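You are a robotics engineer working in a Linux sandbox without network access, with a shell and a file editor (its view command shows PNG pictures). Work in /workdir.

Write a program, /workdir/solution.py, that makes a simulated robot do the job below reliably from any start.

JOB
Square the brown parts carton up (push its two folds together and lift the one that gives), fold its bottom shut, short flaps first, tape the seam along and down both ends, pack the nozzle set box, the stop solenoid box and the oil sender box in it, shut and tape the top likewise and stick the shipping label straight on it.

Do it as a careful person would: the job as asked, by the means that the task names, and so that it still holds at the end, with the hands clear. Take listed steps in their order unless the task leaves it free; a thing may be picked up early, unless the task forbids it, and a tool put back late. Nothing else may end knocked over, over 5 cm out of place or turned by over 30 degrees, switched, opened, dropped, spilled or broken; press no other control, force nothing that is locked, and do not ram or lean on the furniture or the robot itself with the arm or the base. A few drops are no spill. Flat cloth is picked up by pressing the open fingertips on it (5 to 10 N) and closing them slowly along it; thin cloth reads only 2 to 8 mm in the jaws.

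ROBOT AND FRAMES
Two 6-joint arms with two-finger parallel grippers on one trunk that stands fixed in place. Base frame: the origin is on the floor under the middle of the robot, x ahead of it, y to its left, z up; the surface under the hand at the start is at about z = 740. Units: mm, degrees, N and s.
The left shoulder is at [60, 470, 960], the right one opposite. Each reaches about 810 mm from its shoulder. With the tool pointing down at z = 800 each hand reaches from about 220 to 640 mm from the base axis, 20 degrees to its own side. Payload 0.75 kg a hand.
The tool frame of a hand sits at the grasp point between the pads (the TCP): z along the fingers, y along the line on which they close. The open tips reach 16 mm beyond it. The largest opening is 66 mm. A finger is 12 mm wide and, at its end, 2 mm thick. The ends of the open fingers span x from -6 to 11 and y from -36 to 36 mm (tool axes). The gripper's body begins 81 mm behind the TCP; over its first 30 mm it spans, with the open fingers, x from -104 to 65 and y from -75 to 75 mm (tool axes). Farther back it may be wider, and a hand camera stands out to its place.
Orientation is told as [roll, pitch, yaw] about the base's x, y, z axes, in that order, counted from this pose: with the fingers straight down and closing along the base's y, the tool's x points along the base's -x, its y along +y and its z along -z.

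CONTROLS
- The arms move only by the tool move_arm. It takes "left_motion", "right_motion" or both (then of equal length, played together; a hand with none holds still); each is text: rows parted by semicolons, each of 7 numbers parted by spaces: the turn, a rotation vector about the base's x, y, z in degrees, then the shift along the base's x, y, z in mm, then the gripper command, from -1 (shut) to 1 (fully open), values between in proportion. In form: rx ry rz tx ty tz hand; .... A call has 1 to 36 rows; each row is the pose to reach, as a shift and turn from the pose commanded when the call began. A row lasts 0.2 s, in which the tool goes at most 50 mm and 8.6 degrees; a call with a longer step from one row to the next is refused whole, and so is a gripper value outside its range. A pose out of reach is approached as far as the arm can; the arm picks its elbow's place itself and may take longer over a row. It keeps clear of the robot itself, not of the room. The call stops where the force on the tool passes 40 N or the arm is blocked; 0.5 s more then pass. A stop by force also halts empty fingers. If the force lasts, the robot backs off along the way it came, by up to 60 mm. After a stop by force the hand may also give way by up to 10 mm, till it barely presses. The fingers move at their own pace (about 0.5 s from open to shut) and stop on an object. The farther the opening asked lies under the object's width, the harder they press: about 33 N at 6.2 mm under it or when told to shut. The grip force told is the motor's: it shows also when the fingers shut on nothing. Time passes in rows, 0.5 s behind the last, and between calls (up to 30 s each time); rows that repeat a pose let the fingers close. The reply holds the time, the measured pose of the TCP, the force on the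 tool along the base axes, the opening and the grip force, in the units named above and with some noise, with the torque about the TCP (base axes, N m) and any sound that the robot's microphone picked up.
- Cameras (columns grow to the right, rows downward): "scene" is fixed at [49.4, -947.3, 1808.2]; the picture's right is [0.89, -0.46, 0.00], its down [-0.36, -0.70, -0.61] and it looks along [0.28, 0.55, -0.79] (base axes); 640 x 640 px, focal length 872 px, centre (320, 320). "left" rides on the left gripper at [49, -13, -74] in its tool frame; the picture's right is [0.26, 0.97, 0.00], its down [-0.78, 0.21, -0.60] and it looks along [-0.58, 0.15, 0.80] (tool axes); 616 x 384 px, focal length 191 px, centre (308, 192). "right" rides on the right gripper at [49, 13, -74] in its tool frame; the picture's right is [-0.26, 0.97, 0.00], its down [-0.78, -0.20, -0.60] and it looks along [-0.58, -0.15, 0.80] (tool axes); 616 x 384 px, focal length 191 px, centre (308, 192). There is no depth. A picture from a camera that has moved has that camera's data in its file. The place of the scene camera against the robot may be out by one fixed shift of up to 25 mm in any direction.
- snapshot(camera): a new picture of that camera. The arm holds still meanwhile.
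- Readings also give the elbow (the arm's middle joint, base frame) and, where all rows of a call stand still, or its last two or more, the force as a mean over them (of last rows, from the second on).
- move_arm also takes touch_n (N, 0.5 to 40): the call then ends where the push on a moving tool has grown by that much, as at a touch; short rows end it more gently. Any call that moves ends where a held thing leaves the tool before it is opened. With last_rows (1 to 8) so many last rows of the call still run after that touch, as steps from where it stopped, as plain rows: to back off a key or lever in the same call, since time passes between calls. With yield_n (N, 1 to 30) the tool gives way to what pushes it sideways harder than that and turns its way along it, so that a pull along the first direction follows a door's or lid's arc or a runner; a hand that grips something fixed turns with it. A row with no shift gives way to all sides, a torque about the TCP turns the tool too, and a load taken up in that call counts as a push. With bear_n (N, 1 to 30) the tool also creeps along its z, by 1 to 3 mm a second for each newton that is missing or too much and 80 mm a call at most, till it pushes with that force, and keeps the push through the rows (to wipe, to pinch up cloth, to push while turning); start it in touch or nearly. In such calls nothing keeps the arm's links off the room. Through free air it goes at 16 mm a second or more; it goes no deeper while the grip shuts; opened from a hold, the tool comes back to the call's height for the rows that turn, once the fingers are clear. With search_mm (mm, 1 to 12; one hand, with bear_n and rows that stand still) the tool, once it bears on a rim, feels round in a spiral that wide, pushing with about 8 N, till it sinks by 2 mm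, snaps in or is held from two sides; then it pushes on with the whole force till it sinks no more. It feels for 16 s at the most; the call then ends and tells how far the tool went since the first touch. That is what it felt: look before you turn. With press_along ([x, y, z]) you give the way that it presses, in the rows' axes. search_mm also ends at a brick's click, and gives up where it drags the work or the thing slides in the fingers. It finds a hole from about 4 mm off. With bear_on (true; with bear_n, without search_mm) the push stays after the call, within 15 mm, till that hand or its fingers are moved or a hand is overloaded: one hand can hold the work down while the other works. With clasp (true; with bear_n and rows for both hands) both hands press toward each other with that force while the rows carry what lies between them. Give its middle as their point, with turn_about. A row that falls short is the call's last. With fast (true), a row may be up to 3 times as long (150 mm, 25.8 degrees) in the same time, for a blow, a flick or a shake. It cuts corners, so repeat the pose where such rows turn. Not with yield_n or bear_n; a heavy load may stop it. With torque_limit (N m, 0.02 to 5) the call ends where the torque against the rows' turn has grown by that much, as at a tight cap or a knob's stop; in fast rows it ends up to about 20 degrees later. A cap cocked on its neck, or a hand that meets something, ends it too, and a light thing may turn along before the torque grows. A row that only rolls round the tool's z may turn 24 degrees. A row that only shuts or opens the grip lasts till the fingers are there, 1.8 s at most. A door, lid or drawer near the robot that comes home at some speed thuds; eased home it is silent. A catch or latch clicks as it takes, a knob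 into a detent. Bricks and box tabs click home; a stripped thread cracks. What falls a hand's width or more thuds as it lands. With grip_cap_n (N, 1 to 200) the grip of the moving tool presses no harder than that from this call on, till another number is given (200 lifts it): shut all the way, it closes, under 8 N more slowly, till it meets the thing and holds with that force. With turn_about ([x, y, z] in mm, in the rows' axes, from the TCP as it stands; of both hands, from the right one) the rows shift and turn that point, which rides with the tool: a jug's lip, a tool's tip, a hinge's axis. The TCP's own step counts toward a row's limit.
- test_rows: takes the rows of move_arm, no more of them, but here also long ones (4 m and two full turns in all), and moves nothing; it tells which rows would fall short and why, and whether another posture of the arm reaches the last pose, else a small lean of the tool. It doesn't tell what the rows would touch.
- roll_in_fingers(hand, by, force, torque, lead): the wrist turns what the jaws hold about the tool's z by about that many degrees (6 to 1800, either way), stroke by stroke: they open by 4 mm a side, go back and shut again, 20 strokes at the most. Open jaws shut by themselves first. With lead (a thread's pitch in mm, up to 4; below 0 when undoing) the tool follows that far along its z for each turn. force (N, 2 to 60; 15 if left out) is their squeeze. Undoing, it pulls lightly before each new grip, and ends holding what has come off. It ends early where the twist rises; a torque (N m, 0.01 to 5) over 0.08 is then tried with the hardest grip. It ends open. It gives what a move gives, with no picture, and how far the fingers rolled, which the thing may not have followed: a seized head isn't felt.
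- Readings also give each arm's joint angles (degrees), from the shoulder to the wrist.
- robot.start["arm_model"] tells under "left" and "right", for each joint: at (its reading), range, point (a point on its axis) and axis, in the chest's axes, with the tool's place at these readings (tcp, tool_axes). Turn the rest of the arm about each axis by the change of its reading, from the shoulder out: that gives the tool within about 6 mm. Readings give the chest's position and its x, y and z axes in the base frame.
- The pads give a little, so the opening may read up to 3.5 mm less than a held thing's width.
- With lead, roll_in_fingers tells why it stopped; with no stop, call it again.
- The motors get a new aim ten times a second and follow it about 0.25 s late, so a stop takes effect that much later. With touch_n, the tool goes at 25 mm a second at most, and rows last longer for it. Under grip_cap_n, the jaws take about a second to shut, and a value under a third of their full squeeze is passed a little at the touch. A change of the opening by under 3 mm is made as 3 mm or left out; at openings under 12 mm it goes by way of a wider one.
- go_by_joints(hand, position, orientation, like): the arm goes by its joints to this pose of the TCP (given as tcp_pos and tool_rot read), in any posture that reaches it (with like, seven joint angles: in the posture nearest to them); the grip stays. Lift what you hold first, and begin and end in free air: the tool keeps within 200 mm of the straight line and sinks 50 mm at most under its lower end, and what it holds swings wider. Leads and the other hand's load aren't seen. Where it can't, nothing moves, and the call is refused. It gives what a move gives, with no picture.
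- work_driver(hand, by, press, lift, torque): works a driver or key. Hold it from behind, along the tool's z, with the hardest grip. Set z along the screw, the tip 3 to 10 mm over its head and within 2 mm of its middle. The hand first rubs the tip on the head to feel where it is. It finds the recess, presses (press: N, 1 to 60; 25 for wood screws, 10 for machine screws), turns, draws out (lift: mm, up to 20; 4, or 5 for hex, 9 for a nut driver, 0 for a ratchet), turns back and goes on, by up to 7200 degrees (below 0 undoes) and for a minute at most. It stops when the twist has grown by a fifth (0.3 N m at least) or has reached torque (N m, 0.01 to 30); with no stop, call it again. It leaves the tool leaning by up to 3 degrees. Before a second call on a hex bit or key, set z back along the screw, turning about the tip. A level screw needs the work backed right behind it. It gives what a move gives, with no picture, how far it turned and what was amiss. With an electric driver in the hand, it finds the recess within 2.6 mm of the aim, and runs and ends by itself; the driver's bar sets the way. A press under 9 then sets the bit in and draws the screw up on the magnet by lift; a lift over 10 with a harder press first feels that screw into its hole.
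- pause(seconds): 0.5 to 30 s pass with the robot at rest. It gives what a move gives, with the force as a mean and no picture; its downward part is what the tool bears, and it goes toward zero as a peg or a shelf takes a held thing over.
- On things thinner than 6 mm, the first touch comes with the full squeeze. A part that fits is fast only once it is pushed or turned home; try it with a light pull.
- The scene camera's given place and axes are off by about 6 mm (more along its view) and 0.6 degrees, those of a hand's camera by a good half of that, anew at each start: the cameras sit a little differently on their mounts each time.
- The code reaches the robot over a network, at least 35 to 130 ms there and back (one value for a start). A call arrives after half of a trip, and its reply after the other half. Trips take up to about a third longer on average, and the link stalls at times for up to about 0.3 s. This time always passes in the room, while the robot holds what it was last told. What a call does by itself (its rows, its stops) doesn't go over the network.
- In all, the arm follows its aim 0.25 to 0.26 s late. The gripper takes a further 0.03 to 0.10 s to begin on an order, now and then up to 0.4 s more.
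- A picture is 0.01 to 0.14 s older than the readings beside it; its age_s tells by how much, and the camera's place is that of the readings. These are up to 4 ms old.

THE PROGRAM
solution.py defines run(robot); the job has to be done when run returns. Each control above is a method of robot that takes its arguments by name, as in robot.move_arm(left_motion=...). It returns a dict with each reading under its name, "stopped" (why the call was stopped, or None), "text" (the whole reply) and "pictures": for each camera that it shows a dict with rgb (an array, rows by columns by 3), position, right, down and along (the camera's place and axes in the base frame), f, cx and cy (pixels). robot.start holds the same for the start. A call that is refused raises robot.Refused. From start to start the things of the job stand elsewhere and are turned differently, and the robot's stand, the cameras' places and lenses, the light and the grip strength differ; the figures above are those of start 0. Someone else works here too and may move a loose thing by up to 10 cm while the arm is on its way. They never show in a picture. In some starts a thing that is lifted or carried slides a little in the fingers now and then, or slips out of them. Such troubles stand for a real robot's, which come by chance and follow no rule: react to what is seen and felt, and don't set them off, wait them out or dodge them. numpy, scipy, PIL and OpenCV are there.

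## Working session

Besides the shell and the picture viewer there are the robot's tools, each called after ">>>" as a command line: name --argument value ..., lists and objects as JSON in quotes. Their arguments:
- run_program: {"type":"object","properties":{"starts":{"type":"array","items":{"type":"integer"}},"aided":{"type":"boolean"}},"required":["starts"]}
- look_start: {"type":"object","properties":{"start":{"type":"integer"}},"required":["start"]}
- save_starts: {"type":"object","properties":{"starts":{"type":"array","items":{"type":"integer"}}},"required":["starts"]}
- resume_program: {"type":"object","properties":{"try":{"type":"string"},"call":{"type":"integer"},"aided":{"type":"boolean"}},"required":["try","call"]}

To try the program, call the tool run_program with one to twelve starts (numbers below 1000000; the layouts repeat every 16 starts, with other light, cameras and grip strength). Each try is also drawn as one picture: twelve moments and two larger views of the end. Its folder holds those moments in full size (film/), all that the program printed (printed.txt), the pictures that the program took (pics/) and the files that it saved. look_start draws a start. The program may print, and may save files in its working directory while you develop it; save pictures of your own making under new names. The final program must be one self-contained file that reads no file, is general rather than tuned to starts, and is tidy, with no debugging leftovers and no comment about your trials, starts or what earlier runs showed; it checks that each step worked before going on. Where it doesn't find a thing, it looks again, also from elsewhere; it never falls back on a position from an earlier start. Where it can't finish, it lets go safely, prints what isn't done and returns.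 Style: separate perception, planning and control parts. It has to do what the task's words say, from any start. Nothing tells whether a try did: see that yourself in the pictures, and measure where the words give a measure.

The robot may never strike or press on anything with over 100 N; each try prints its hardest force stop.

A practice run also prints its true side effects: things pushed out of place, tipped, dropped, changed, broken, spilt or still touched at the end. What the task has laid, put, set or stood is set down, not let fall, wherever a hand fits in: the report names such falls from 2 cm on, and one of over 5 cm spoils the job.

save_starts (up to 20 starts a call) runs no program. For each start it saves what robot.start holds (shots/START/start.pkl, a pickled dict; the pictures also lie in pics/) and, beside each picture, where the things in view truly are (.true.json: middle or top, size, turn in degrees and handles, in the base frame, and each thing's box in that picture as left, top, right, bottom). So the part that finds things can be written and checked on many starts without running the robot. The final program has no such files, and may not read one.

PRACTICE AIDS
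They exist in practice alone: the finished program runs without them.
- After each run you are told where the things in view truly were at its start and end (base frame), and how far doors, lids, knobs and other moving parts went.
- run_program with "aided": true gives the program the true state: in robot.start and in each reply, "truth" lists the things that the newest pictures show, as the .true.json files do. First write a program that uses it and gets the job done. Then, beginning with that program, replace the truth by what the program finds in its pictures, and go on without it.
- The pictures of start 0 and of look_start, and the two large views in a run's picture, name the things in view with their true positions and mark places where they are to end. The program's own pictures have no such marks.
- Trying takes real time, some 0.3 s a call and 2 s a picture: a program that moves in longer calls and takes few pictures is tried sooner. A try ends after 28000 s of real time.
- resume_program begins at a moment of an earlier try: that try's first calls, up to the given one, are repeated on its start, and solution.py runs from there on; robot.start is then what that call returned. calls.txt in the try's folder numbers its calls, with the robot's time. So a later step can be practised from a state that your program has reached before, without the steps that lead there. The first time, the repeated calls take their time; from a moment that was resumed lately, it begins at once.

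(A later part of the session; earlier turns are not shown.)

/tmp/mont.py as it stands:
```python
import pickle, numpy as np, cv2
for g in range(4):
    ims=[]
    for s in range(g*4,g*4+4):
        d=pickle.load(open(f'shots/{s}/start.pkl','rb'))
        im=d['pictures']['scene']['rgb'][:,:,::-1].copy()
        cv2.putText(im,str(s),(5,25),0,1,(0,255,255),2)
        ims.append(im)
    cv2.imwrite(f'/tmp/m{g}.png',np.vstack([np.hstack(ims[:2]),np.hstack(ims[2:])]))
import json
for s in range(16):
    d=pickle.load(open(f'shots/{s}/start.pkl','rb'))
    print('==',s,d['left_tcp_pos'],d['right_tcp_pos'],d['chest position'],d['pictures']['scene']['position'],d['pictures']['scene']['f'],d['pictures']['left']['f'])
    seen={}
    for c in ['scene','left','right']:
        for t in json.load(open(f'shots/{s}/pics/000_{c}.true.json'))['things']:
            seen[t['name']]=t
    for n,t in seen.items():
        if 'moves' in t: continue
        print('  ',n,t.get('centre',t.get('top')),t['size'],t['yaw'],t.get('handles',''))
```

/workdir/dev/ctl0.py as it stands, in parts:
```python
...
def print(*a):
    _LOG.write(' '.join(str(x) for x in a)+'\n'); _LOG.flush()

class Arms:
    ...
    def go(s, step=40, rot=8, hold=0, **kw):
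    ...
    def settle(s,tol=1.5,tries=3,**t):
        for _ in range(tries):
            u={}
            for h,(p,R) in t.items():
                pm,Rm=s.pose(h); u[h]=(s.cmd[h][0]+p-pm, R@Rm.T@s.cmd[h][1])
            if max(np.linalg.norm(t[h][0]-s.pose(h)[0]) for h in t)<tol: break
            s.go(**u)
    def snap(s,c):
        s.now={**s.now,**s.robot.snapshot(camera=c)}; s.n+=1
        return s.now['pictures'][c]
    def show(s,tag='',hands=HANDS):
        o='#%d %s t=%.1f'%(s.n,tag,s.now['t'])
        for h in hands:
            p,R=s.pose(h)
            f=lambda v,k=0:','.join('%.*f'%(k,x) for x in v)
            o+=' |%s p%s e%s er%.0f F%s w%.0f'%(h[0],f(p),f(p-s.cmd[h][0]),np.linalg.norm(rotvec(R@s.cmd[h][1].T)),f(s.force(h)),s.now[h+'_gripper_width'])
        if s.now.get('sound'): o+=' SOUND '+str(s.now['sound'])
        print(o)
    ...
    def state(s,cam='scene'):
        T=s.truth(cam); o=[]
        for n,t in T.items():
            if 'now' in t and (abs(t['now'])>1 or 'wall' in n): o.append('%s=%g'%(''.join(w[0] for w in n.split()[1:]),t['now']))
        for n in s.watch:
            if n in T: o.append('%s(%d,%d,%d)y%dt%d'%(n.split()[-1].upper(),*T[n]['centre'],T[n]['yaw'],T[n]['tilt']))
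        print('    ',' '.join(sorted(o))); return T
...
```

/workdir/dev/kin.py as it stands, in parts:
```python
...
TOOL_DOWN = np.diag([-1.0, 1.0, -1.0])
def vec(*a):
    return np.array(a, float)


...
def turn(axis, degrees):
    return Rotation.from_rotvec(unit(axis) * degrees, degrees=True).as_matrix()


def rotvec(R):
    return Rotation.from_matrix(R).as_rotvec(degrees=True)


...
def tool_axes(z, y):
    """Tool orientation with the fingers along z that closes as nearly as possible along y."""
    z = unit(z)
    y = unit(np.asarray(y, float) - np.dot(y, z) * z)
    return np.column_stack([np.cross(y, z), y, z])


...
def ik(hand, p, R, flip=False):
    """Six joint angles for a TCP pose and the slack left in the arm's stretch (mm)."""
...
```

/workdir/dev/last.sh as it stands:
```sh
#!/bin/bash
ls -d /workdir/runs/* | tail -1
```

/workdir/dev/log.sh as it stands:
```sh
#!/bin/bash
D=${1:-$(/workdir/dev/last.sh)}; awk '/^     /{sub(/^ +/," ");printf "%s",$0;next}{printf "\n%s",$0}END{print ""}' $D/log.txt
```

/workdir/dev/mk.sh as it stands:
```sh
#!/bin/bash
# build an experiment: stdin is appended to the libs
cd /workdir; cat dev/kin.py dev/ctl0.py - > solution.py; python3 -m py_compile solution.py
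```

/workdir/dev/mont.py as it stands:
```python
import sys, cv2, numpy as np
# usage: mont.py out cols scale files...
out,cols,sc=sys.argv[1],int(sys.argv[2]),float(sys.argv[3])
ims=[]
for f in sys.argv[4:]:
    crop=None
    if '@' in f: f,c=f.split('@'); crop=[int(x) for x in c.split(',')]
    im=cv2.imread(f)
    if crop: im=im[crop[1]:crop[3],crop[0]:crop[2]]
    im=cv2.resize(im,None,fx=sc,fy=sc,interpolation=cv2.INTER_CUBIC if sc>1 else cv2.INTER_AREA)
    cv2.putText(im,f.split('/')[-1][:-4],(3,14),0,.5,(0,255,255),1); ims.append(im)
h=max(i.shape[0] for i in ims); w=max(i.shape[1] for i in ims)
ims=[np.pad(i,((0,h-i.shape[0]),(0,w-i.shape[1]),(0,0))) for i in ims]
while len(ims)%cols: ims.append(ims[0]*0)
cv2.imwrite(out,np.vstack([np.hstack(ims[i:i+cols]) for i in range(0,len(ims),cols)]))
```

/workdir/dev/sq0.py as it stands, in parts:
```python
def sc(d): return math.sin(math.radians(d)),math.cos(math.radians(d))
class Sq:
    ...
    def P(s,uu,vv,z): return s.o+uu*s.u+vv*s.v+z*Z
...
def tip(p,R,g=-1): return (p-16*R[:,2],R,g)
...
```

```bash
cd /workdir; dev/log.sh; D=$(dev/last.sh); tail -1 $D/calls.txt; python3 dev/mont.py /tmp/m.png 3 0.7 $(ls $D/pics/*scene.png | tail -6 | sed 's/$/@140,0,640,500/')
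```

```text
#1 ready t=54.6 |l p383,84,863 e0,-1,8 er1 F-0,-0,2 w0 |r p395,-201,860 e-2,-4,16 er1 F-4,-2,3 w52
#4  t=56.9 |l p383,72,853 e-2,2,2 er1 F-2,3,2 w0 |r p396,-183,842 e-4,-1,8 er2 F-2,-1,0 w52 CARTON(390,-56,742)y-87t0 bbf=-1.1 bw=89.5 ftf=1.2 lbf=1.3 lw=90.5 rw=90.5
#6 clasp t=59.7 |l p388,64,850 e3,-6,-1 er1 F-3,10,2 w0 |r p400,-177,841 e-1,5,8 er2 F-2,-9,-1 w52 CARTON(395,-57,742)y-87t0 bbf=-1.1 bw=88.9 ftf=1.2 lbf=1.3 lw=91.2 rw=91.2
#8 up t=62.3 |l p388,58,909 e3,-12,-22 er3 F-1,5,-5 w0 |r p402,-168,916 e2,14,3 er2 F5,-3,-4 w53 CARTON(396,-41,783)y-87t20 bbf=-1.1 bw=114.9 ftf=1.2 lbf=1.3 lw=65.1 rw=65.1
#10 rot t=66.5 |l p386,36,929 e2,-34,-2 er0 F-3,4,-0 w0 |r p395,-149,919 e-6,32,5 er2 F-1,-2,-1 w52 CARTON(404,-13,742)y-75t0 bw=103.7 ftf=1.2 lbf=1.3 lw=76.3 rw=76.3
{'name': 'brown parts carton', 'centre': [404.0, -13.0, 742.0], 'size': [200.0, 101.0, 4.0], 'yaw': -75.0, 'tilt': 0, 'foot_top_z': [740.0, 743.0]}
#12 rock t=68.9 |l p388,10,892 e3,-60,1 er0 F-4,4,0 w0 |r p392,-122,879 e-9,58,-1 er2 F-0,-2,-2 w52 CARTON(404,-13,742)y-75t0 bbf=1.6 bw=121.7 ftf=1.2 lbf=1.3 lw=58.3 rw=58.3
{'name': 'brown parts carton', 'centre': [404.0, -13.0, 742.0], 'size': [200.0, 101.0, 4.0], 'yaw': -75.0, 'tilt': 0, 'foot_top_z': [740.0, 743.0]}
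#14 down t=71.2 |l p391,-13,861 e6,-83,0 er1 F-2,7,3 w0 |r p392,-99,862 e-8,81,12 er2 F-3,-6,1 w52 CARTON(405,-10,742)y-76t0 bbf=1.1 bw=140.2 ftf=1.2 lbf=1.3 lw=39.8 rbf=1.1 rw=39.8
{'name': 'brown parts carton', 'centre': [405.0, -10.0, 742.0], 'size': [200.0, 101.0, 4.0], 'yaw': -76.0, 'tilt': 0, 'foot_top_z': [740.0, 743.0]}
#16 off t=73.4 |l p385,28,845 e2,-86,-16 er1 F4,-4,-2 w0 |r p396,-137,853 e-6,88,2 er2 F4,1,-3 w52 CARTON(404,-4,742)y-76t0 bw=138.9 lbf=1.3 lw=41.1 rbf=1.2 rw=41.1
{'name': 'brown parts carton', 'centre': [404.0, -4.0, 742.0], 'size': [200.0, 101.0, 4.0], 'yaw': -76.0, 'tilt': 0, 'foot_top_z': [740.0, 744.0]}
53 73.4 s snapshot
```

View /tmp/m.png

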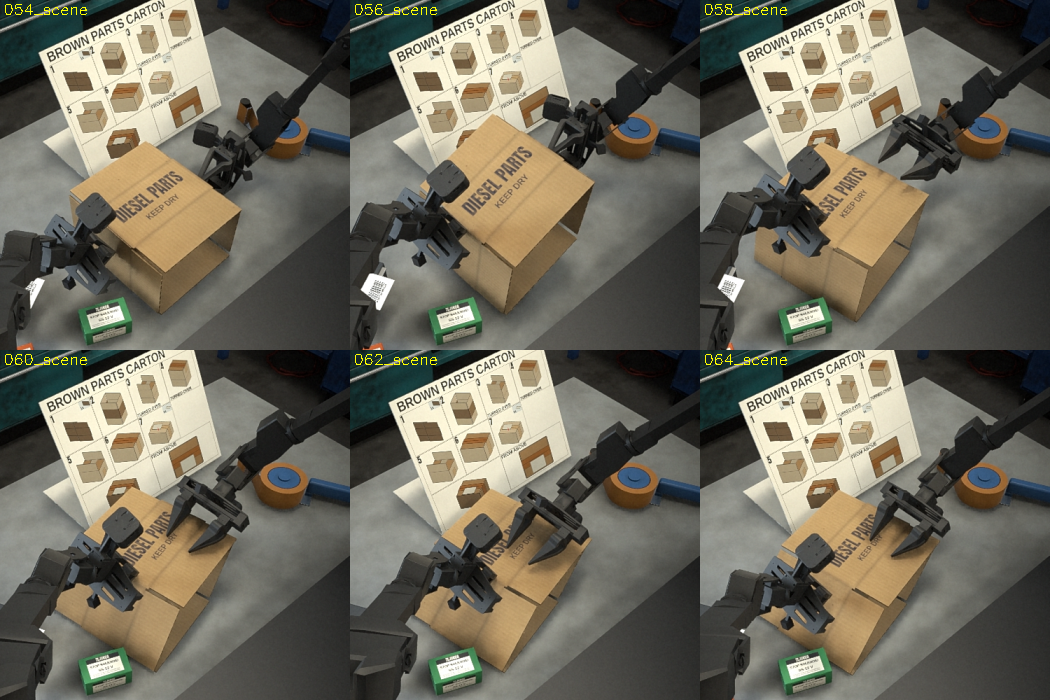

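```bash
cd /workdir; python3 - <<'E'
import sys; sys.path.insert(0,'dev')
from kin import *
np.set_printoptions(precision=0,suppress=True)
for s in (1,-1):
  R0=tool_axes(X,s*Z)
  print('x_tool',R0[:,0])
  for p,R in [((240,-70,885),R0),((340,-70,885),R0),((330,-90,980),turn(Y,45)@R0),((350,-130,960),turn(Y,90)@R0),((350,-130,960),turn(Z,90)@turn(Y,90)@R0),((350,-130,915),turn(Z,-90)@turn(Y,90)@R0)]:
    print(p,ik('right',vec(*p),R))
E
(cat dev/sq0.py; cat <<'E'
def run(robot):
    a=Arms(robot); q=Sq((390,-56),-87); a.grip['left']=-1
    a.go(left=([350,250,1000],tool_axes([-1,-.5,-.3],[0,-1,0]) @turn(Z,0),1)) if 0 else None
    R0=tool_axes(q.v,-Z)
    a.go(right=[([330,-200,1010],tool_axes([0.2,0.2,-1],[-1,0,0]),0),(q.P(15,-160,200),turn(-q.u,30)@R0,0),(q.P(15,-155,149),R0,0)]); a.show(); print(a.now['right_joint angles']); a.state(); a.snap('right')
    a.go(left=([350,150,1000],tool_axes([-0.25,-.8,-.6],[-1,0,0]),1)); a.snap('left')
E
) | dev/mk.sh
```

```text
x_tool [0. 1. 0.]
(240, -70, 885) (array([  93.,   42.,  107.,  -88.,   91., -121.]), np.float64(198.44811326979965))
(340, -70, 885) (array([  79.,   43.,  105., -100.,   84., -122.]), np.float64(191.1024108073915))
(330, -90, 980) (array([  71.,   13.,  100.,  -50.,   61., -175.]), np.float64(173.48807537318777))
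(350, -130, 960) (array([ 50.,  19.,  84.,  -0.,  78., 140.]), np.float64(116.390000102143))
(350, -130, 960) (array([50., 19., 84.,  0., 78., 50.]), np.float64(116.390000102143))
(350, -130, 915) (array([  50.,   21.,   89.,   -0.,   70., -130.]), np.float64(132.96973029842968))
x_tool [ 0. -1.  0.]
(240, -70, 885) (array([ 93.,  42., 107., -88.,  91.,  59.]), np.float64(198.44811326979965))
(340, -70, 885) (array([  79.,   43.,  105., -100.,   84.,   58.]), np.float64(191.1024108073915))
(330, -90, 980) (array([ 71.,  13., 100., -50.,  61.,   5.]), np.float64(173.48807537318777))
(350, -130, 960) (array([ 50.,  19.,  84.,  -0.,  78., -40.]), np.float64(116.390000102143))
(350, -130, 960) (array([  50.,   19.,   84.,    0.,   78., -130.]), np.float64(116.390000102143))
(350, -130, 915) (array([50., 21., 89., -0., 70., 50.]), np.float64(132.96973029842968))
```

```bash
cd /workdir; (cat dev/sq0.py; cat <<'E'
def run(robot):
    a=Arms(robot); q=Sq((390,-56),-87); a.grip['left']=-1
    R0=tool_axes(q.v,-Z)
    a.go(left=([330,200,1000],tool_axes([-0.2,-.8,-.55],[-1,0,0]),1))
    a.go(right=[([330,-200,1010],tool_axes([0.2,0.2,-1],[-1,0,0]),0),(q.P(15,-160,200),turn(q.u,-30)@R0,0),(q.P(15,-155,149),R0,0)]); a.show(); print(a.now['right_joint angles']); a.state(); a.snap('right'); a.snap('left')
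    a.settle(right=(q.P(15,-140,148),R0))
    a.go(right=(a.cmd['right'][0]+q.v*70,None),step=15);a.settle(right=(q.P(15,-54,148),R0)); a.show('in'); a.state()
    a.go(right=(None,None,-1),hold=4); a.show('grip'); a.state()
    R1=turn(-q.u,90)@R0; R2=TOOL_DOWN
    a.go(right=[(q.P(15,-54,200),R0),(q.P(15,-40,260),turn(-q.u,35)@R0)],step=20,rot=5); a.show(); print(a.state().get('carton'))
    a.go(right=[(q.P(15,0,260),R1),([370,-132,970],R2)],step=20,rot=5); a.show(); print(a.state().get('carton'))
    a.go(right=([370,-132,914],R2),step=5,hold=2); a.show(); print(a.state().get('carton'))
    a.go(right=(None,None,0),hold=3); a.go(right=([370,-132,1050],R2)); a.show(); print(a.state().get('carton'))
E
) | dev/mk.sh
```

```text
(no output)
```

>>> resume_program --try "020_start2" --call 36 --aided true

```text
start 2: the program ran to its end; ended at 82 s after 24 calls; force stops 0; side effects: none; picture: runs/022_start2/film.png
truly, at the start (base frame, mm): brown parts carton middle [390.0, -63.0, 742.0], turned -94.0 degrees; nozzle set box middle [224.0, 260.0, 756.0], turned 66.0 degrees; brown parts carton inside top [346.0, -60.0, 813.0], turned -94.0 degrees; stop solenoid box middle [317.0, 104.0, 762.0], turned -113.0 degrees; oil sender box middle [335.0, 281.0, 760.0], turned -20.0 degrees; shipping label middle [449.0, 228.0, 815.0], turned -58.0 degrees; label feeder middle [477.0, 245.0, 777.0], turned -58.0 degrees; brown parts carton left bottom flap middle [310.0, -28.0, 748.0], turned to 0.0 degrees (shut 90.0, open 0.0); brown parts carton front bottom flap middle [304.0, -57.0, 742.0], turned to 0.0 degrees (shut 90.0, open 0.0); brown parts carton back bottom flap middle [294.0, -197.0, 751.0], turned to 0.0 degrees (shut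 90.0, open 0.0); brown parts carton left wall middle [393.0, -33.0, 748.0], turned to 2.0 degrees (shut 90.0, open 0.0); brown parts carton back wall middle [381.0, -203.0, 751.0], turned to 178.0 degrees (shut 90.0, open 0.0); brown parts carton left top flap middle [475.0, -39.0, 748.0], turned to 0.0 degrees (shut 90.0, open 0.0); brown parts carton front top flap middle [477.0, -70.0, 742.0], turned to 0.0 degrees (shut 90.0, open 0.0); brown parts carton back top flap middle [467.0, -209.0, 751.0], turned to 0.0 degrees (shut 90.0, open 0.0)
truly, at the end (base frame, mm): brown parts carton middle [390.0, -56.0, 742.0], turned -87.0 degrees; nozzle set box middle [224.0, 260.0, 756.0], turned 66.0 degrees; stop solenoid box middle [315.0, 127.0, 762.0], turned -112.0 degrees; oil sender box middle [335.0, 281.0, 760.0], turned -20.0 degrees; shipping label middle [449.0, 228.0, 815.0], turned -58.0 degrees; brown parts carton back wall middle [390.0, -55.0, 885.0], turned to 89.5 degrees (shut 90.0, open 0.0); brown parts carton back bottom flap middle [304.0, -60.0, 886.0], turned to -1.1 degrees (shut 90.0, open 0.0); brown parts carton back top flap middle [476.0, -50.0, 885.0], turned to 0.0 degrees (shut 90.0, open 0.0); brown parts carton right wall middle [396.0, -157.0, 814.0], turned to 90.5 degrees (shut 90.0, open 0.0); brown parts carton right bottom flap middle [313.0, -162.0, 814.0], turned to -0.0 degrees (shut 90.0, open 0.0); brown parts carton left bottom flap middle [302.0, 41.0, 814.0], turned to 1.3 degrees (shut 90.0, open 0.0); brown parts carton right top flap middle [478.0, -153.0, 814.0], turned to -0.0 degrees (shut 90.0, open 0.0); brown parts carton left wall middle [384.0, 46.0, 814.0], turned to 90.5 degrees (shut 90.0, open 0.0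); label feeder middle [477.0, 245.0, 777.0], turned -58.0 degrees; brown parts carton left top flap middle [467.0, 51.0, 814.0], turned to 0.0 degrees (shut 90.0, open 0.0); brown parts carton front bottom flap middle [304.0, -61.0, 742.0], turned to 0.1 degrees (shut 90.0, open 0.0)
truly, parts that move: brown parts carton left bottom flap turns from 90 (shut) to 0 (open) degrees: 0 at the start, 0 to 1.3 on the way, 1.3 at the end; brown parts carton front bottom flap turns from 90 (shut) to 0 (open) degrees: 0 at the start, 0 to 0.1 on the way, 0.1 at the end; brown parts carton back bottom flap turns from 90 (shut) to 0 (open) degrees: 0 at the start, -1.1 to 0 on the way, -1.1 at the end; brown parts carton left wall turns from 90 (shut) to 0 (open) degrees: 2 at the start, 2 to 90.6 on the way, 90.5 at the end; brown parts carton back wall turns from 90 (shut) to 0 (open) degrees: 178 at the start, 89.4 to 178 on the way, 89.5 at the end; brown parts carton left top flap turns from 90 (shut) to 0 (open) degrees: 0 at the start, 0 to 0 on the way, 0 at the end; brown parts carton front top flap turns from 90 (shut) to 0 (open) degrees: 0 at the start, 0 to 1.2 on the way, 1.2 at the end; brown parts carton back top flap turns from 90 (shut) to 0 (open) degrees: 0 at the start, 0 to 0 on the way, 0 at the end
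```

```bash
cd /workdir; dev/log.sh; D=$(dev/last.sh); tail -1 $D/calls.txt; python3 dev/mont.py /tmp/m.png 3 0.7 $(ls $D/pics/*scene.png | tail -5 | sed -n '1p;2p;3p;5p'| sed 's/$/@24,0,640,500/') $(ls $D/pics/*left.png | tail -1) $(ls $D/pics/*right.png | tail -1)
```

```text
#2  t=57.7 |l p331,198,1000 e1,-2,-0 er2 F4,-2,-1 w66 |r p237,-82,905 e1,-3,16 er4 F1,-1,2 w33
[93.4, 34.3, 0.0, 114.2, -88.4, 86.7, 57.3] CARTON(390,-56,742)y-87t0 bbf=-1.1 bw=89.5 lbf=1.3 lw=90.5 rw=90.5
  STOP None ["right hand out of reach, approached as far as the arm can: row 1 (row 1: the arm would meet the robot's body; short by 23.0 mm and 4.0 degrees)"]
  STOP None ["right hand out of reach, approached as far as the arm can: row 1 (row 1: the arm would meet the robot's body; short by 22.0 mm and 4.0 degrees)"]
  STOP None ["right hand out of reach, approached as far as the arm can: row 1 (row 1: the arm would meet the robot's body; short by 23.0 mm and 4.0 degrees)"]
  STOP None ["right hand out of reach, approached as far as the arm can: row 1 (row 1: the arm would meet the robot's body; short by 4.0 mm and 0.0 degrees)"]
  STOP None ["right hand out of reach, approached as far as the arm can: row 1 (row 1: the arm would meet the robot's body; short by 32.0 mm and 1.0 degrees)"]
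  STOP None ["right hand out of reach, approached as far as the arm can: row 1 (row 1: the arm would meet the robot's body; short by 32.0 mm and 1.0 degrees)"]
  STOP None ["right hand out of reach, approached as far as the arm can: row 1 (row 1: the arm would meet the robot's body; short by 32.0 mm and 1.0 degrees)"]
#12 in t=63.4 |l p331,198,1000 e1,-2,0 er2 F4,-2,-1 w66 |r p244,-82,906 e0,0,0 er0 F-0,-1,1 w33 CARTON(390,-56,742)y-87t0 bbf=-1.1 bw=89.5 lbf=1.3 lw=90.5
#14 grip t=65.2 |l p331,198,1000 e1,-2,0 er2 F3,-1,-1 w66 |r p244,-82,905 e0,0,-1 er0 F-0,-3,2 w0 CARTON(390,-56,742)y-87t0 bbf=-1.1 bw=89.5 lbf=1.3 lw=90.5
#16  t=68.5 |l p331,199,1000 e1,-1,0 er2 F2,-1,-0 w66 |r p350,-73,981 e-1,-0,-19 er2 F-1,-1,-3 w0 CARTON(390,-56,742)y-87t0 bbf=-1.1 bw=89.5 lbf=1.3 lw=90.5
{'name': 'brown parts carton', 'centre': [390.0, -56.0, 742.0], 'size': [200.0, 101.0, 4.0], 'yaw': -87.0, 'tilt': 0, 'foot_top_z': [740.0, 743.0]}
#18  t=75.1 |l p331,199,1001 e1,-1,1 er2 F2,-0,-1 w66 |r p370,-130,954 e0,2,-16 er3 F6,7,1 w0 CARTON(390,-56,742)y-87t0 bbf=-1.1 bw=89.5 ftf=1.2 lbf=1.3 lw=90.5
{'name': 'brown parts carton', 'centre': [390.0, -56.0, 742.0], 'size': [200.0, 101.0, 4.0], 'yaw': -87.0, 'tilt': 0, 'foot_top_z': [740.0, 743.0]}
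#20  t=78.5 |l p331,199,1001 e1,-1,1 er2 F2,0,-1 w66 |r p370,-130,915 e0,2,1 er1 F2,1,3 w0 CARTON(390,-56,742)y-87t0 bbf=-1.1 bw=89.5 ftf=1.2 lbf=1.3 lw=90.5
{'name': 'brown parts carton', 'centre': [390.0, -56.0, 742.0], 'size': [200.0, 101.0, 4.0], 'yaw': -87.0, 'tilt': 0, 'foot_top_z': [740.0, 743.0]}
#23  t=81.5 |l p331,199,1002 e1,-1,2 er2 F2,-0,-2 w66 |r p369,-132,1027 e-1,0,-23 er3 F0,-0,-3 w33 CARTON(390,-56,742)y-87t0 bbf=-1.1 bw=89.5 lbf=1.3 lw=90.5
{'name': 'brown parts carton', 'centre': [390.0, -56.0, 742.0], 'size': [200.0, 101.0, 4.0], 'yaw': -87.0, 'tilt': 0, 'foot_top_z': [740.0, 743.0]}
60 81.5 s snapshot
```

View /tmp/m.png

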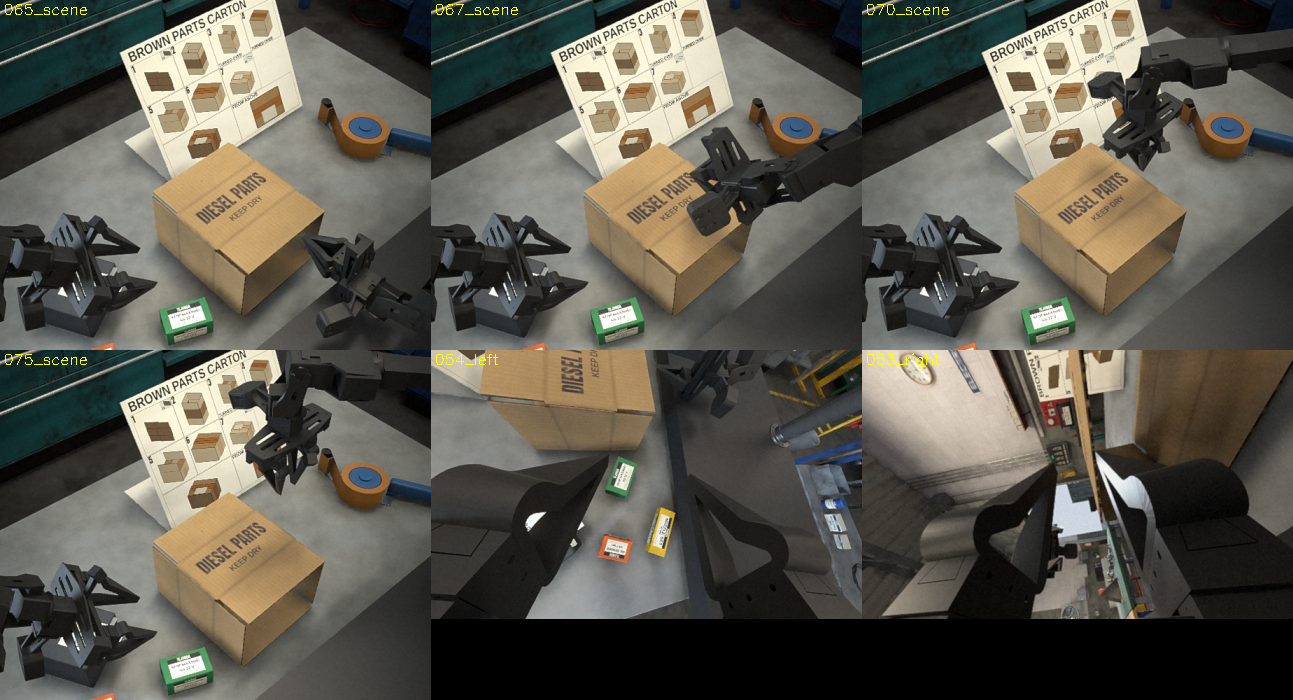

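```bash
cd /workdir; (cat dev/sq0.py; cat <<'E'
def run(robot):
    a=Arms(robot)
    def test(h,*poses):
        p0,R0=a.cmd[h]
        r=robot.test_rows(**{h+'_motion':";".join(" ".join("%.2f"%x for x in (*rotvec(R@R0.T),*(vec(*p)-p0),0)) for p,R in poses)})
        return r
    first=True
    for name,R,xs in [('down',TOOL_DOWN,(60,120,160,200,240)),('hv',tool_axes(X,-Z),(240,280,320,360,400,440)),('hh',tool_axes(X,Y),(240,280,320,360,400)),('hv20',tool_axes(vec(1,.36,0),-Z),(240,280,320))]:
      for x in xs:
        r=test('right',((350,-200,1050),TOOL_DOWN),((x,-70,1050),R),((x,-70,750),R))
        if first: print({k:v for k,v in r.items() if k!='pictures'}); first=False
        print(name,x,r['text'][:200].replace('\n',' '))
E
) | dev/mk.sh
```

```text
(no output)
```

>>> run_program --starts '[2]' --aided true

```text
start 2: the program ran to its end; ended at 1 s after 19 calls; force stops 0; side effects: none; picture: runs/023_start2/film.png
truly, at the start (base frame, mm): brown parts carton middle [390.0, -63.0, 742.0], turned -94.0 degrees; nozzle set box middle [224.0, 260.0, 756.0], turned 66.0 degrees; brown parts carton inside top [346.0, -60.0, 813.0], turned -94.0 degrees; stop solenoid box middle [317.0, 104.0, 762.0], turned -113.0 degrees; oil sender box middle [335.0, 281.0, 760.0], turned -20.0 degrees; shipping label middle [449.0, 228.0, 815.0], turned -58.0 degrees; label feeder middle [477.0, 245.0, 777.0], turned -58.0 degrees; brown parts carton left bottom flap middle [310.0, -28.0, 748.0], turned to 0.0 degrees (shut 90.0, open 0.0); brown parts carton front bottom flap middle [304.0, -57.0, 742.0], turned to 0.0 degrees (shut 90.0, open 0.0); brown parts carton back bottom flap middle [294.0, -197.0, 751.0], turned to 0.0 degrees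 (shut 90.0, open 0.0); brown parts carton left wall middle [393.0, -33.0, 748.0], turned to 2.0 degrees (shut 90.0, open 0.0); brown parts carton back wall middle [381.0, -203.0, 751.0], turned to 178.0 degrees (shut 90.0, open 0.0); brown parts carton left top flap middle [475.0, -39.0, 748.0], turned to 0.0 degrees (shut 90.0, open 0.0); brown parts carton front top flap middle [477.0, -70.0, 742.0], turned to 0.0 degrees (shut 90.0, open 0.0); brown parts carton back top flap middle [467.0, -209.0, 751.0], turned to 0.0 degrees (shut 90.0, open 0.0)
truly, at the end (base frame, mm): brown parts carton middle [390.0, -63.0, 742.0], turned -94.0 degrees; nozzle set box middle [224.0, 260.0, 756.0], turned 66.0 degrees; brown parts carton inside top [346.0, -60.0, 813.0], turned -94.0 degrees; stop solenoid box middle [317.0, 104.0, 762.0], turned -113.0 degrees; oil sender box middle [335.0, 281.0, 760.0], turned -20.0 degrees; shipping label middle [449.0, 228.0, 815.0], turned -58.0 degrees; label feeder middle [477.0, 245.0, 777.0], turned -58.0 degrees; brown parts carton left bottom flap middle [310.0, -28.0, 748.0], turned to 0.0 degrees (shut 90.0, open 0.0); brown parts carton front bottom flap middle [304.0, -57.0, 742.0], turned to 0.0 degrees (shut 90.0, open 0.0); brown parts carton back bottom flap middle [294.0, -197.0, 751.0], turned to 0.0 degrees (shut 90.0, open 0.0); brown parts carton left wall middle [393.0, -33.0, 748.0], turned to 2.0 degrees (shut 90.0, open 0.0); brown parts carton back wall middle [381.0, -203.0, 751.0], turned to 178.0 degrees (shut 90.0, open 0.0); brown parts carton left top flap middle [475.0, -39.0, 748.0], turned to 0.0 degrees (shut 90.0, open 0.0); brown parts carton front top flap middle [477.0, -70.0, 742.0], turned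 to 0.0 degrees (shut 90.0, open 0.0); brown parts carton back top flap middle [467.0, -209.0, 751.0], turned to 0.0 degrees (shut 90.0, open 0.0)
truly, parts that move: brown parts carton left bottom flap turns from 90 (shut) to 0 (open) degrees: 0 at the start, 0 to 0 on the way, 0 at the end; brown parts carton front bottom flap turns from 90 (shut) to 0 (open) degrees: 0 at the start, 0 to 0 on the way, 0 at the end; brown parts carton back bottom flap turns from 90 (shut) to 0 (open) degrees: 0 at the start, 0 to 0 on the way, 0 at the end; brown parts carton left wall turns from 90 (shut) to 0 (open) degrees: 2 at the start, 2 to 2 on the way, 2 at the end; brown parts carton back wall turns from 90 (shut) to 0 (open) degrees: 178 at the start, 178 to 178 on the way, 178 at the end; brown parts carton left top flap turns from 90 (shut) to 0 (open) degrees: 0 at the start, 0 to 0 on the way, 0 at the end; brown parts carton front top flap turns from 90 (shut) to 0 (open) degrees: 0 at the start, 0 to 0 on the way, 0 at the end; brown parts carton back top flap turns from 90 (shut) to 0 (open) degrees: 0 at the start, 0 to 0 on the way, 0 at the end
```

```bash
cd /workdir; dev/log.sh | cut -c1-600
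```

```text
{'stopped': None, 'text': "right hand would fall short: row 3 (row 3: the arm would meet the robot's body; short by 93.0 mm and 0.0 degrees; no clear posture reaches the last pose from here)", 'right hand would fall short': "row 3 (row 3: the arm would meet the robot's body; short by 93.0 mm and 0.0 degrees; no clear posture reaches the last pose from here)", 'truth': [{'name': 'brown parts carton', 'centre': [390.0, -63.0, 742.0], 'size': [200.0, 101.0, 4.0], 'yaw': -94.0, 'tilt': 0, 'foot_top_z': [740.0, 743.0]}, {'name': 'nozzle set box', 'centre': [224.0, 260.0, 756.0], 'size': [105.0, 40.
down 60 right hand would fall short: row 3 (row 3: the arm would meet the robot's body; short by 93.0 mm and 0.0 degrees; no clear posture reaches the last pose from here)
down 120 right hand would fall short: row 3 (row 3: the arm would meet the robot's body; short by 92.0 mm and 0.0 degrees; no clear posture reaches the last pose from here)
down 160 right hand would fall short: row 3 (row 3: the arm would meet the robot's body; short by 94.0 mm and 0.0 degrees; no clear posture reaches the last pose from here)
down 200 right hand would fall short: row 3 (row 3: the arm would meet the robot's body; short by 37.0 mm and 0.0 degrees; no clear posture reaches the last pose from here; it does with the tool turned by [0.0
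down 240 every row is in reach
hv 240 right hand would fall short: row 3 (row 3: the arm would meet the robot's body; short by 149.0 mm and 0.0 degrees; no clear posture reaches the last pose from here)
hv 280 right hand would fall short: row 3 (row 3: the arm would meet the robot's body; short by 113.0 mm and 0.0 degrees; no clear posture reaches the last pose from here)
hv 320 right hand would fall short: row 3 (row 3: the arm would meet the robot's body; short by 113.0 mm and 0.0 degrees; no clear posture reaches the last pose from here)
hv 360 right hand would fall short: row 3 (row 3: the arm would meet the robot's body; short by 104.0 mm and 0.0 degrees; no clear posture reaches the last pose from here; it does with the tool turned by [0.
hv 400 right hand would fall short: row 3 (row 3: the arm would meet the robot's body; short by 55.0 mm and 0.0 degrees; no clear posture reaches the last pose from here; it does with the tool turned by [0.0
hv 440 every row is in reach
hh 240 right hand would fall short: row 3 (row 3: the arm would meet the robot's body; short by 141.0 mm and 0.0 degrees; no clear posture reaches the last pose from here)
hh 280 right hand would fall short: row 3 (row 3: the arm would meet the robot's body; short by 117.0 mm and 0.0 degrees; no clear posture reaches the last pose from here)
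hh 320 right hand would fall short: row 3 (row 3: the arm would meet the robot's body; short by 117.0 mm and 0.0 degrees; no clear posture reaches the last pose from here)
hh 360 right hand would fall short: row 3 (row 3: the arm would meet the robot's body; short by 109.0 mm and 0.0 degrees; no clear posture reaches the last pose from here)
hh 400 right hand would fall short: row 3 (row 3: the arm would meet the robot's body; short by 81.0 mm and 0.0 degrees; no clear posture reaches the last pose from here; it does with the tool turned by [0.0
hv20 240 right hand would fall short: row 3 (row 3: the arm would meet the robot's body; short by 151.0 mm and 0.0 degrees; no clear posture reaches the last pose from here)
hv20 280 right hand would fall short: row 3 (row 3: the arm would meet the robot's body; short by 131.0 mm and 0.0 degrees; no clear posture reaches the last pose from here)
hv20 320 right hand would fall short: row 3 (row 3: the arm would meet the robot's body; short by 111.0 mm and 0.0 degrees; no clear posture reaches the last pose from here)
```

```bash
cd /workdir; (cat dev/sq0.py; cat <<'E'
def run(robot):
    a=Arms(robot); q=Sq((390,-56),-87); a.grip['left']=-1
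    R0=tool_axes(q.v,-Z); Rp=lambda d:turn(-q.u,d)@R0
    a.go(left=([330,250,1000],tool_axes([-0.2,-.8,-.55],[-1,0,0]),1))
    a.go(right=[([330,-200,1010],tool_axes([0.2,0.2,-1],[-1,0,0]),0),(q.P(15,-160,200),Rp(30),0.5),(q.P(15,-150,146),Rp(16),.5)]); a.show(); a.snap('right')
    a.go(right=[(q.P(15,-105,144),Rp(10)),(q.P(15,-70,144),R0)],step=15);a.settle(right=(q.P(15,-54,148),R0)); a.show('in'); a.state()
    a.go(right=(None,None,-1),hold=4); a.show('grip'); a.state()
    R2=TOOL_DOWN
    a.go(right=[(q.P(15,-54,200),R0),(q.P(15,-40,270),Rp(35))],step=20,rot=5); a.show(); print(a.state().get('carton'))
    a.go(right=[(q.P(15,0,270),Rp(90)),([370,-132,980],R2)],step=20,rot=5); a.show(); print(a.state().get('carton'))
    a.go(right=([370,-132,912],R2),step=5,hold=2); a.show(); print(a.state().get('carton'))
    a.go(right=(None,None,0),hold=3); a.go(right=([370,-132,1050],R2)); a.show(); print(a.state().get('carton'))
E
) | dev/mk.sh
```

```text
(no output)
```

>>> resume_program --try "020_start2" --call 36 --aided true

```text
start 2: the program ran to its end; ended at 78 s after 17 calls; force stops 0; side effects: none; picture: runs/024_start2/film.png
truly, at the start (base frame, mm): brown parts carton middle [390.0, -63.0, 742.0], turned -94.0 degrees; nozzle set box middle [224.0, 260.0, 756.0], turned 66.0 degrees; brown parts carton inside top [346.0, -60.0, 813.0], turned -94.0 degrees; stop solenoid box middle [317.0, 104.0, 762.0], turned -113.0 degrees; oil sender box middle [335.0, 281.0, 760.0], turned -20.0 degrees; shipping label middle [449.0, 228.0, 815.0], turned -58.0 degrees; label feeder middle [477.0, 245.0, 777.0], turned -58.0 degrees; brown parts carton left bottom flap middle [310.0, -28.0, 748.0], turned to 0.0 degrees (shut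 90.0, open 0.0); brown parts carton front bottom flap middle [304.0, -57.0, 742.0], turned to 0.0 degrees (shut 90.0, open 0.0); brown parts carton back bottom flap middle [294.0, -197.0, 751.0], turned to 0.0 degrees (shut 90.0, open 0.0); brown parts carton left wall middle [393.0, -33.0, 748.0], turned to 2.0 degrees (shut 90.0, open 0.0); brown parts carton back wall middle [381.0, -203.0, 751.0], turned to 178.0 degrees (shut 90.0, open 0.0); brown parts carton left top flap middle [475.0, -39.0, 748.0], turned to 0.0 degrees (shut 90.0, open 0.0); brown parts carton front top flap middle [477.0, -70.0, 742.0], turned to 0.0 degrees (shut 90.0, open 0.0); brown parts carton back top flap middle [467.0, -209.0, 751.0], turned to 0.0 degrees (shut 90.0, open 0.0)
truly, at the end (base frame, mm): brown parts carton middle [375.0, 15.0, 861.0], turned -176.0 degrees; nozzle set box middle [224.0, 260.0, 756.0], turned 66.0 degrees; brown parts carton inside top [380.0, -56.0, 906.0], turned -176.0 degrees; stop solenoid box middle [315.0, 127.0, 762.0], turned -112.0 degrees; oil sender box middle [335.0, 281.0, 760.0], turned -20.0 degrees; shipping label middle [449.0, 228.0, 815.0], turned -58.0 degrees; brown parts carton back bottom flap middle [380.0, -129.0, 948.0], turned to -1.1 degrees (shut 90.0, open 0.0); brown parts carton right bottom flap middle [276.0, -64.0, 944.0], turned to -0.0 degrees (shut 90.0, open 0.0); brown parts carton left bottom flap middle [479.0, -49.0, 944.0], turned to 1.3 degrees (shut 90.0, open 0.0); brown parts carton front bottom flap middle [375.0, 15.0, 948.0], turned to 0.1 degrees (shut 90.0, open 0.0); brown parts carton back wall middle [380.0, -128.0, 861.0], turned to 92.3 degrees (shut 90.0, open 0.0); brown parts carton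 right wall middle [276.0, -64.0, 861.0], turned to 87.7 degrees (shut 90.0, open 0.0); brown parts carton left wall middle [479.0, -49.0, 861.0], turned to 87.7 degrees (shut 90.0, open 0.0); label feeder middle [477.0, 245.0, 777.0], turned -58.0 degrees; brown parts carton back top flap middle [380.0, -128.0, 775.0], turned to 0.2 degrees (shut 90.0, open 0.0); brown parts carton right top flap middle [276.0, -64.0, 779.0], turned to -0.0 degrees (shut 90.0, open 0.0)
truly, parts that move: brown parts carton left bottom flap turns from 90 (shut) to 0 (open) degrees: 0 at the start, 0 to 1.3 on the way, 1.3 at the end; brown parts carton front bottom flap turns from 90 (shut) to 0 (open) degrees: 0 at the start, 0 to 0.1 on the way, 0.1 at the end; brown parts carton back bottom flap turns from 90 (shut) to 0 (open) degrees: 0 at the start, -1.1 to 0 on the way, -1.1 at the end; brown parts carton left wall turns from 90 (shut) to 0 (open) degrees: 2 at the start, 2 to 90.6 on the way, 87.7 at the end; brown parts carton back wall turns from 90 (shut) to 0 (open) degrees: 178 at the start, 89.4 to 178 on the way, 92.3 at the end; brown parts carton left top flap turns from 90 (shut) to 0 (open) degrees: 0 at the start, 0 to 0 on the way, 0 at the end; brown parts carton front top flap turns from 90 (shut) to 0 (open) degrees: 0 at the start, 0 to 1.2 on the way, 1.2 at the end; brown parts carton back top flap turns from 90 (shut) to 0 (open) degrees: 0 at the start, 0 to 0.2 on the way, 0.2 at the end
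```

```bash
cd /workdir; dev/log.sh; D=$(dev/last.sh); tail -1 $D/calls.txt; python3 dev/mont.py /tmp/m.png 3 0.7 $(ls $D/pics/*scene.png | tail -5 | sed 's/$/@24,0,640,500/') $(ls $D/pics/*right.png | tail -1)
```

```text
#2  t=57.1 |l p331,248,1001 e1,-2,1 er2 F4,-1,-1 w66 |r p240,-80,900 e-1,-2,14 er3 F1,1,1 w49
#5 in t=59.9 |l p331,249,1001 e1,-1,1 er2 F4,-1,-1 w66 |r p338,-73,888 e-2,-4,11 er3 F-1,-4,2 w49 CARTON(390,-56,742)y-87t0 bbf=-1.1 bw=89.5 ftf=1.2 lbf=1.3 lw=90.5
#7 grip t=61.8 |l p331,249,1001 e1,-1,1 er2 F2,-1,0 w66 |r p339,-72,888 e-1,-3,11 er3 F-2,-3,3 w3 CARTON(390,-57,744)y-87t1 bbf=-1.1 bw=90.4 ftf=1.2 lbf=1.3 lw=89.6
#9  t=64.7 |l p331,249,1001 e1,-1,1 er2 F3,-0,-1 w66 |r p349,-74,1003 e-2,-1,-7 er4 F0,-0,-4 w3 CARTON(305,-74,855)y-84t38 bbf=-1.1 bw=92.5 lbf=1.3 lw=87.5 rw=87.5
{'name': 'brown parts carton', 'centre': [305.0, -74.0, 855.0], 'size': [200.0, 101.0, 4.0], 'yaw': -84.0, 'tilt': 38, 'foot_top_z': [814.0, 897.0]}
#11  t=71.5 |l p330,249,1002 e0,-1,2 er2 F2,0,-2 w66 |r p370,-131,977 e0,1,-3 er2 F6,7,0 w3 CARTON(373,14,917)y-176t89 bbf=-1.1 bw=92.5 lbf=1.3 lw=87.5 rw=87.5
{'name': 'brown parts carton', 'centre': [373.0, 14.0, 917.0], 'size': [200.0, 101.0, 4.0], 'yaw': -176.0, 'tilt': 89, 'foot_top_z': [864.0, 969.0]}
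#13  t=75.4 |l p330,249,1002 e0,-1,2 er2 F2,-1,-1 w66 |r p369,-133,926 e-1,-1,14 er2 F1,1,2 w3 CARTON(374,14,870)y-176t90 bbf=-1.1 bw=92.5 lbf=1.3 lw=87.5 rw=87.5
{'name': 'brown parts carton', 'centre': [374.0, 14.0, 870.0], 'size': [200.0, 101.0, 4.0], 'yaw': -176.0, 'tilt': 90, 'foot_top_z': [819.0, 921.0]}
#16  t=78.4 |l p330,249,1002 e0,-1,2 er2 F2,-0,-1 w66 |r p372,-130,1045 e2,2,-5 er1 F-1,-1,-2 w33 CARTON(375,15,861)y-176t90 bbf=-1.1 bw=92.3 lbf=1.3 lw=87.7 rw=87.7
{'name': 'brown parts carton', 'centre': [375.0, 15.0, 861.0], 'size': [200.0, 101.0, 4.0], 'yaw': -176.0, 'tilt': 90, 'foot_top_z': [811.0, 912.0]}
53 78.4 s snapshot
```

View /tmp/m.png

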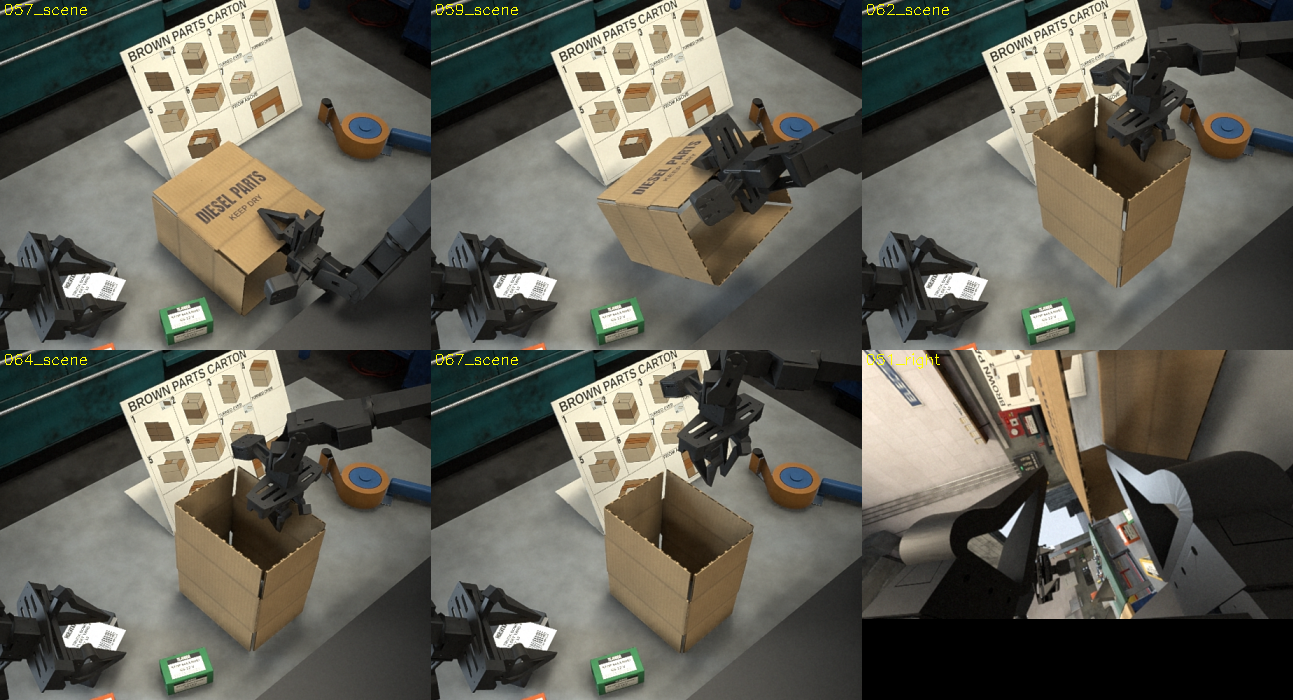

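```bash
cd /workdir; cat >> dev/sq0.py <<'E'
class St:
    def __init__(s,c,yaw,h): s.o=vec(c[0],c[1],h); s.e=turn(Z,yaw)@X; s.n=np.cross(Z,s.e)
    def P(s,x,y,z): return s.o+x*s.e+y*s.n+z*Z
    def hold(s,t,r=48,g=-1,dz=0):
        si,k=sc(t); return (s.P(0,72+r*si,r*k+dz),turn(s.e,-t)@tool_axes(-Z,s.n),g)
def shorts(a,q):
    RR=tool_axes(-Z,q.e)
    if RR[1,0]<0: RR=RR@turn(Z,180)
    F=lambda sg,s_,h:tip(q.P(sg*(102-s_),-5,h),RR)
    p,R,_=q.hold(12,100)
    a.go(left=[(q.P(0,110,130),R,.4),(q.P(0,75,95),R,.4)],right=(q.P(-130,-60,160),RR,-1))
    a.go(left=(q.P(0,75,48),R,.4),step=10); a.go(left=(None,None,-1),hold=3); a.show('pinch'); a.state()
    a.go(left=[q.hold(t,dz=-6) for t in (15,25,35)],step=6); a.show('bent'); a.state()
    for sg in (-1,1):
        a.go(right=[F(sg,-25,110),F(sg,-25,42)])
        a.go(right=[F(sg,25,40),F(sg,40,15),F(sg,35,-15)],step=10); a.show(); a.state()
        a.go(right=F(sg,34,-45),step=5); a.show(); a.state()
        a.go(right=[F(sg,34,-20),F(sg,34,120)],step=20); a.state()
E
(cat dev/sq0.py; cat <<'E'
def run(robot):
    a=Arms(robot); q=St((377.5,-56.5),4,912)
    shorts(a,q)
E
) | dev/mk.sh
```

```text
(no output)
```

>>> resume_program --try "024_start2" --call 53 --aided true

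```text
start 2: the program ran to its end; ended at 106 s after 20 calls; force stops 0; side effects: pk carton front bottom is still touched; pk carton back bottom is still touched; picture: runs/025_start2/film.png
truly, at the start (base frame, mm): brown parts carton middle [390.0, -63.0, 742.0], turned -94.0 degrees; nozzle set box middle [224.0, 260.0, 756.0], turned 66.0 degrees; brown parts carton inside top [346.0, -60.0, 813.0], turned -94.0 degrees; stop solenoid box middle [317.0, 104.0, 762.0], turned -113.0 degrees; oil sender box middle [335.0, 281.0, 760.0], turned -20.0 degrees; shipping label middle [449.0, 228.0, 815.0], turned -58.0 degrees; label feeder middle [477.0, 245.0, 777.0], turned -58.0 degrees; brown parts carton left bottom flap middle [310.0, -28.0, 748.0], turned to 0.0 degrees (shut 90.0, open 0.0); brown parts carton front bottom flap middle [304.0, -57.0, 742.0], turned to 0.0 degrees (shut 90.0, open 0.0); brown parts carton back bottom flap middle [294.0, -197.0, 751.0], turned to 0.0 degrees (shut 90.0, open 0.0); brown parts carton left wall middle [393.0, -33.0, 748.0], turned to 2.0 degrees (shut 90.0, open 0.0); brown parts carton back wall middle [381.0, -203.0, 751.0], turned to 178.0 degrees (shut 90.0, open 0.0); brown parts carton left top flap middle [475.0, -39.0, 748.0], turned to 0.0 degrees (shut 90.0, open 0.0); brown parts carton front top flap middle [477.0, -70.0, 742.0], turned to 0.0 degrees (shut 90.0, open 0.0); brown parts carton back top flap middle [467.0, -209.0, 751.0], turned to 0.0 degrees (shut 90.0, open 0.0)
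truly, at the end (base frame, mm): brown parts carton middle [365.0, 2.0, 852.0], turned 176.0 degrees; nozzle set box middle [224.0, 260.0, 756.0], turned 66.0 degrees; brown parts carton inside top [362.0, -45.0, 922.0], turned 176.0 degrees; stop solenoid box middle [315.0, 127.0, 762.0], turned -112.0 degrees; oil sender box middle [335.0, 281.0, 760.0], turned -20.0 degrees; shipping label middle [449.0, 228.0, 815.0], turned -58.0 degrees; brown parts carton front bottom flap middle [367.0, 41.0, 929.0], turned to -7.1 degrees (shut 90.0, open 0.0); brown parts carton left bottom flap middle [467.0, -37.0, 958.0], turned to -1.5 degrees (shut 90.0, open 0.0); brown parts carton back bottom flap middle [362.0, -93.0, 989.0], turned to 1.9 degrees (shut 90.0, open 0.0); brown parts carton left wall middle [465.0, -70.0, 883.0], turned to 91.9 degrees (shut 90.0, open 0.0); brown parts carton right bottom flap middle [264.0, -23.0, 956.0], turned to 1.4 degrees (shut 90.0, open 0.0); brown parts carton back wall middle [361.0, -129.0, 911.0], turned to 88.1 degrees (shut 90.0, open 0.0); brown parts carton right wall middle [262.0, -57.0, 881.0], turned to 91.9 degrees (shut 90.0, open 0.0); brown parts carton front top flap middle [364.0, -34.0, 774.0], turned to 1.4 degrees (shut 90.0, open 0.0); brown parts carton left top flap middle [464.0, -104.0, 807.0], turned to -1.4 degrees (shut 90.0, open 0.0); brown parts carton back top flap middle [359.0, -164.0, 832.0], turned to 0.2 degrees (shut 90.0, open 0.0)
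truly, parts that move: brown parts carton left bottom flap turns from 90 (shut) to 0 (open) degrees: 0 at the start, -4.7 to 1.3 on the way, -1.5 at the end; brown parts carton front bottom flap turns from 90 (shut) to 0 (open) degrees: 0 at the start, -15.9 to 0.1 on the way, -7.1 at the end; brown parts carton back bottom flap turns from 90 (shut) to 0 (open) degrees: 0 at the start, -1.1 to 36.8 on the way, 1.9 at the end; brown parts carton left wall turns from 90 (shut) to 0 (open) degrees: 2 at the start, 2 to 127.7 on the way, 91.9 at the end; brown parts carton back wall turns from 90 (shut) to 0 (open) degrees: 178 at the start, 52.3 to 178 on the way, 88.1 at the end; brown parts carton left top flap turns from 90 (shut) to 0 (open) degrees: 0 at the start, -1.9 to 0.6 on the way, -1.4 at the end; brown parts carton front top flap turns from 90 (shut) to 0 (open) degrees: 0 at the start, -0.4 to 13 on the way, 1.4 at the end; brown parts carton back top flap turns from 90 (shut) to 0 (open) degrees: 0 at the start, 0 to 0.2 on the way, 0.2 at the end
```

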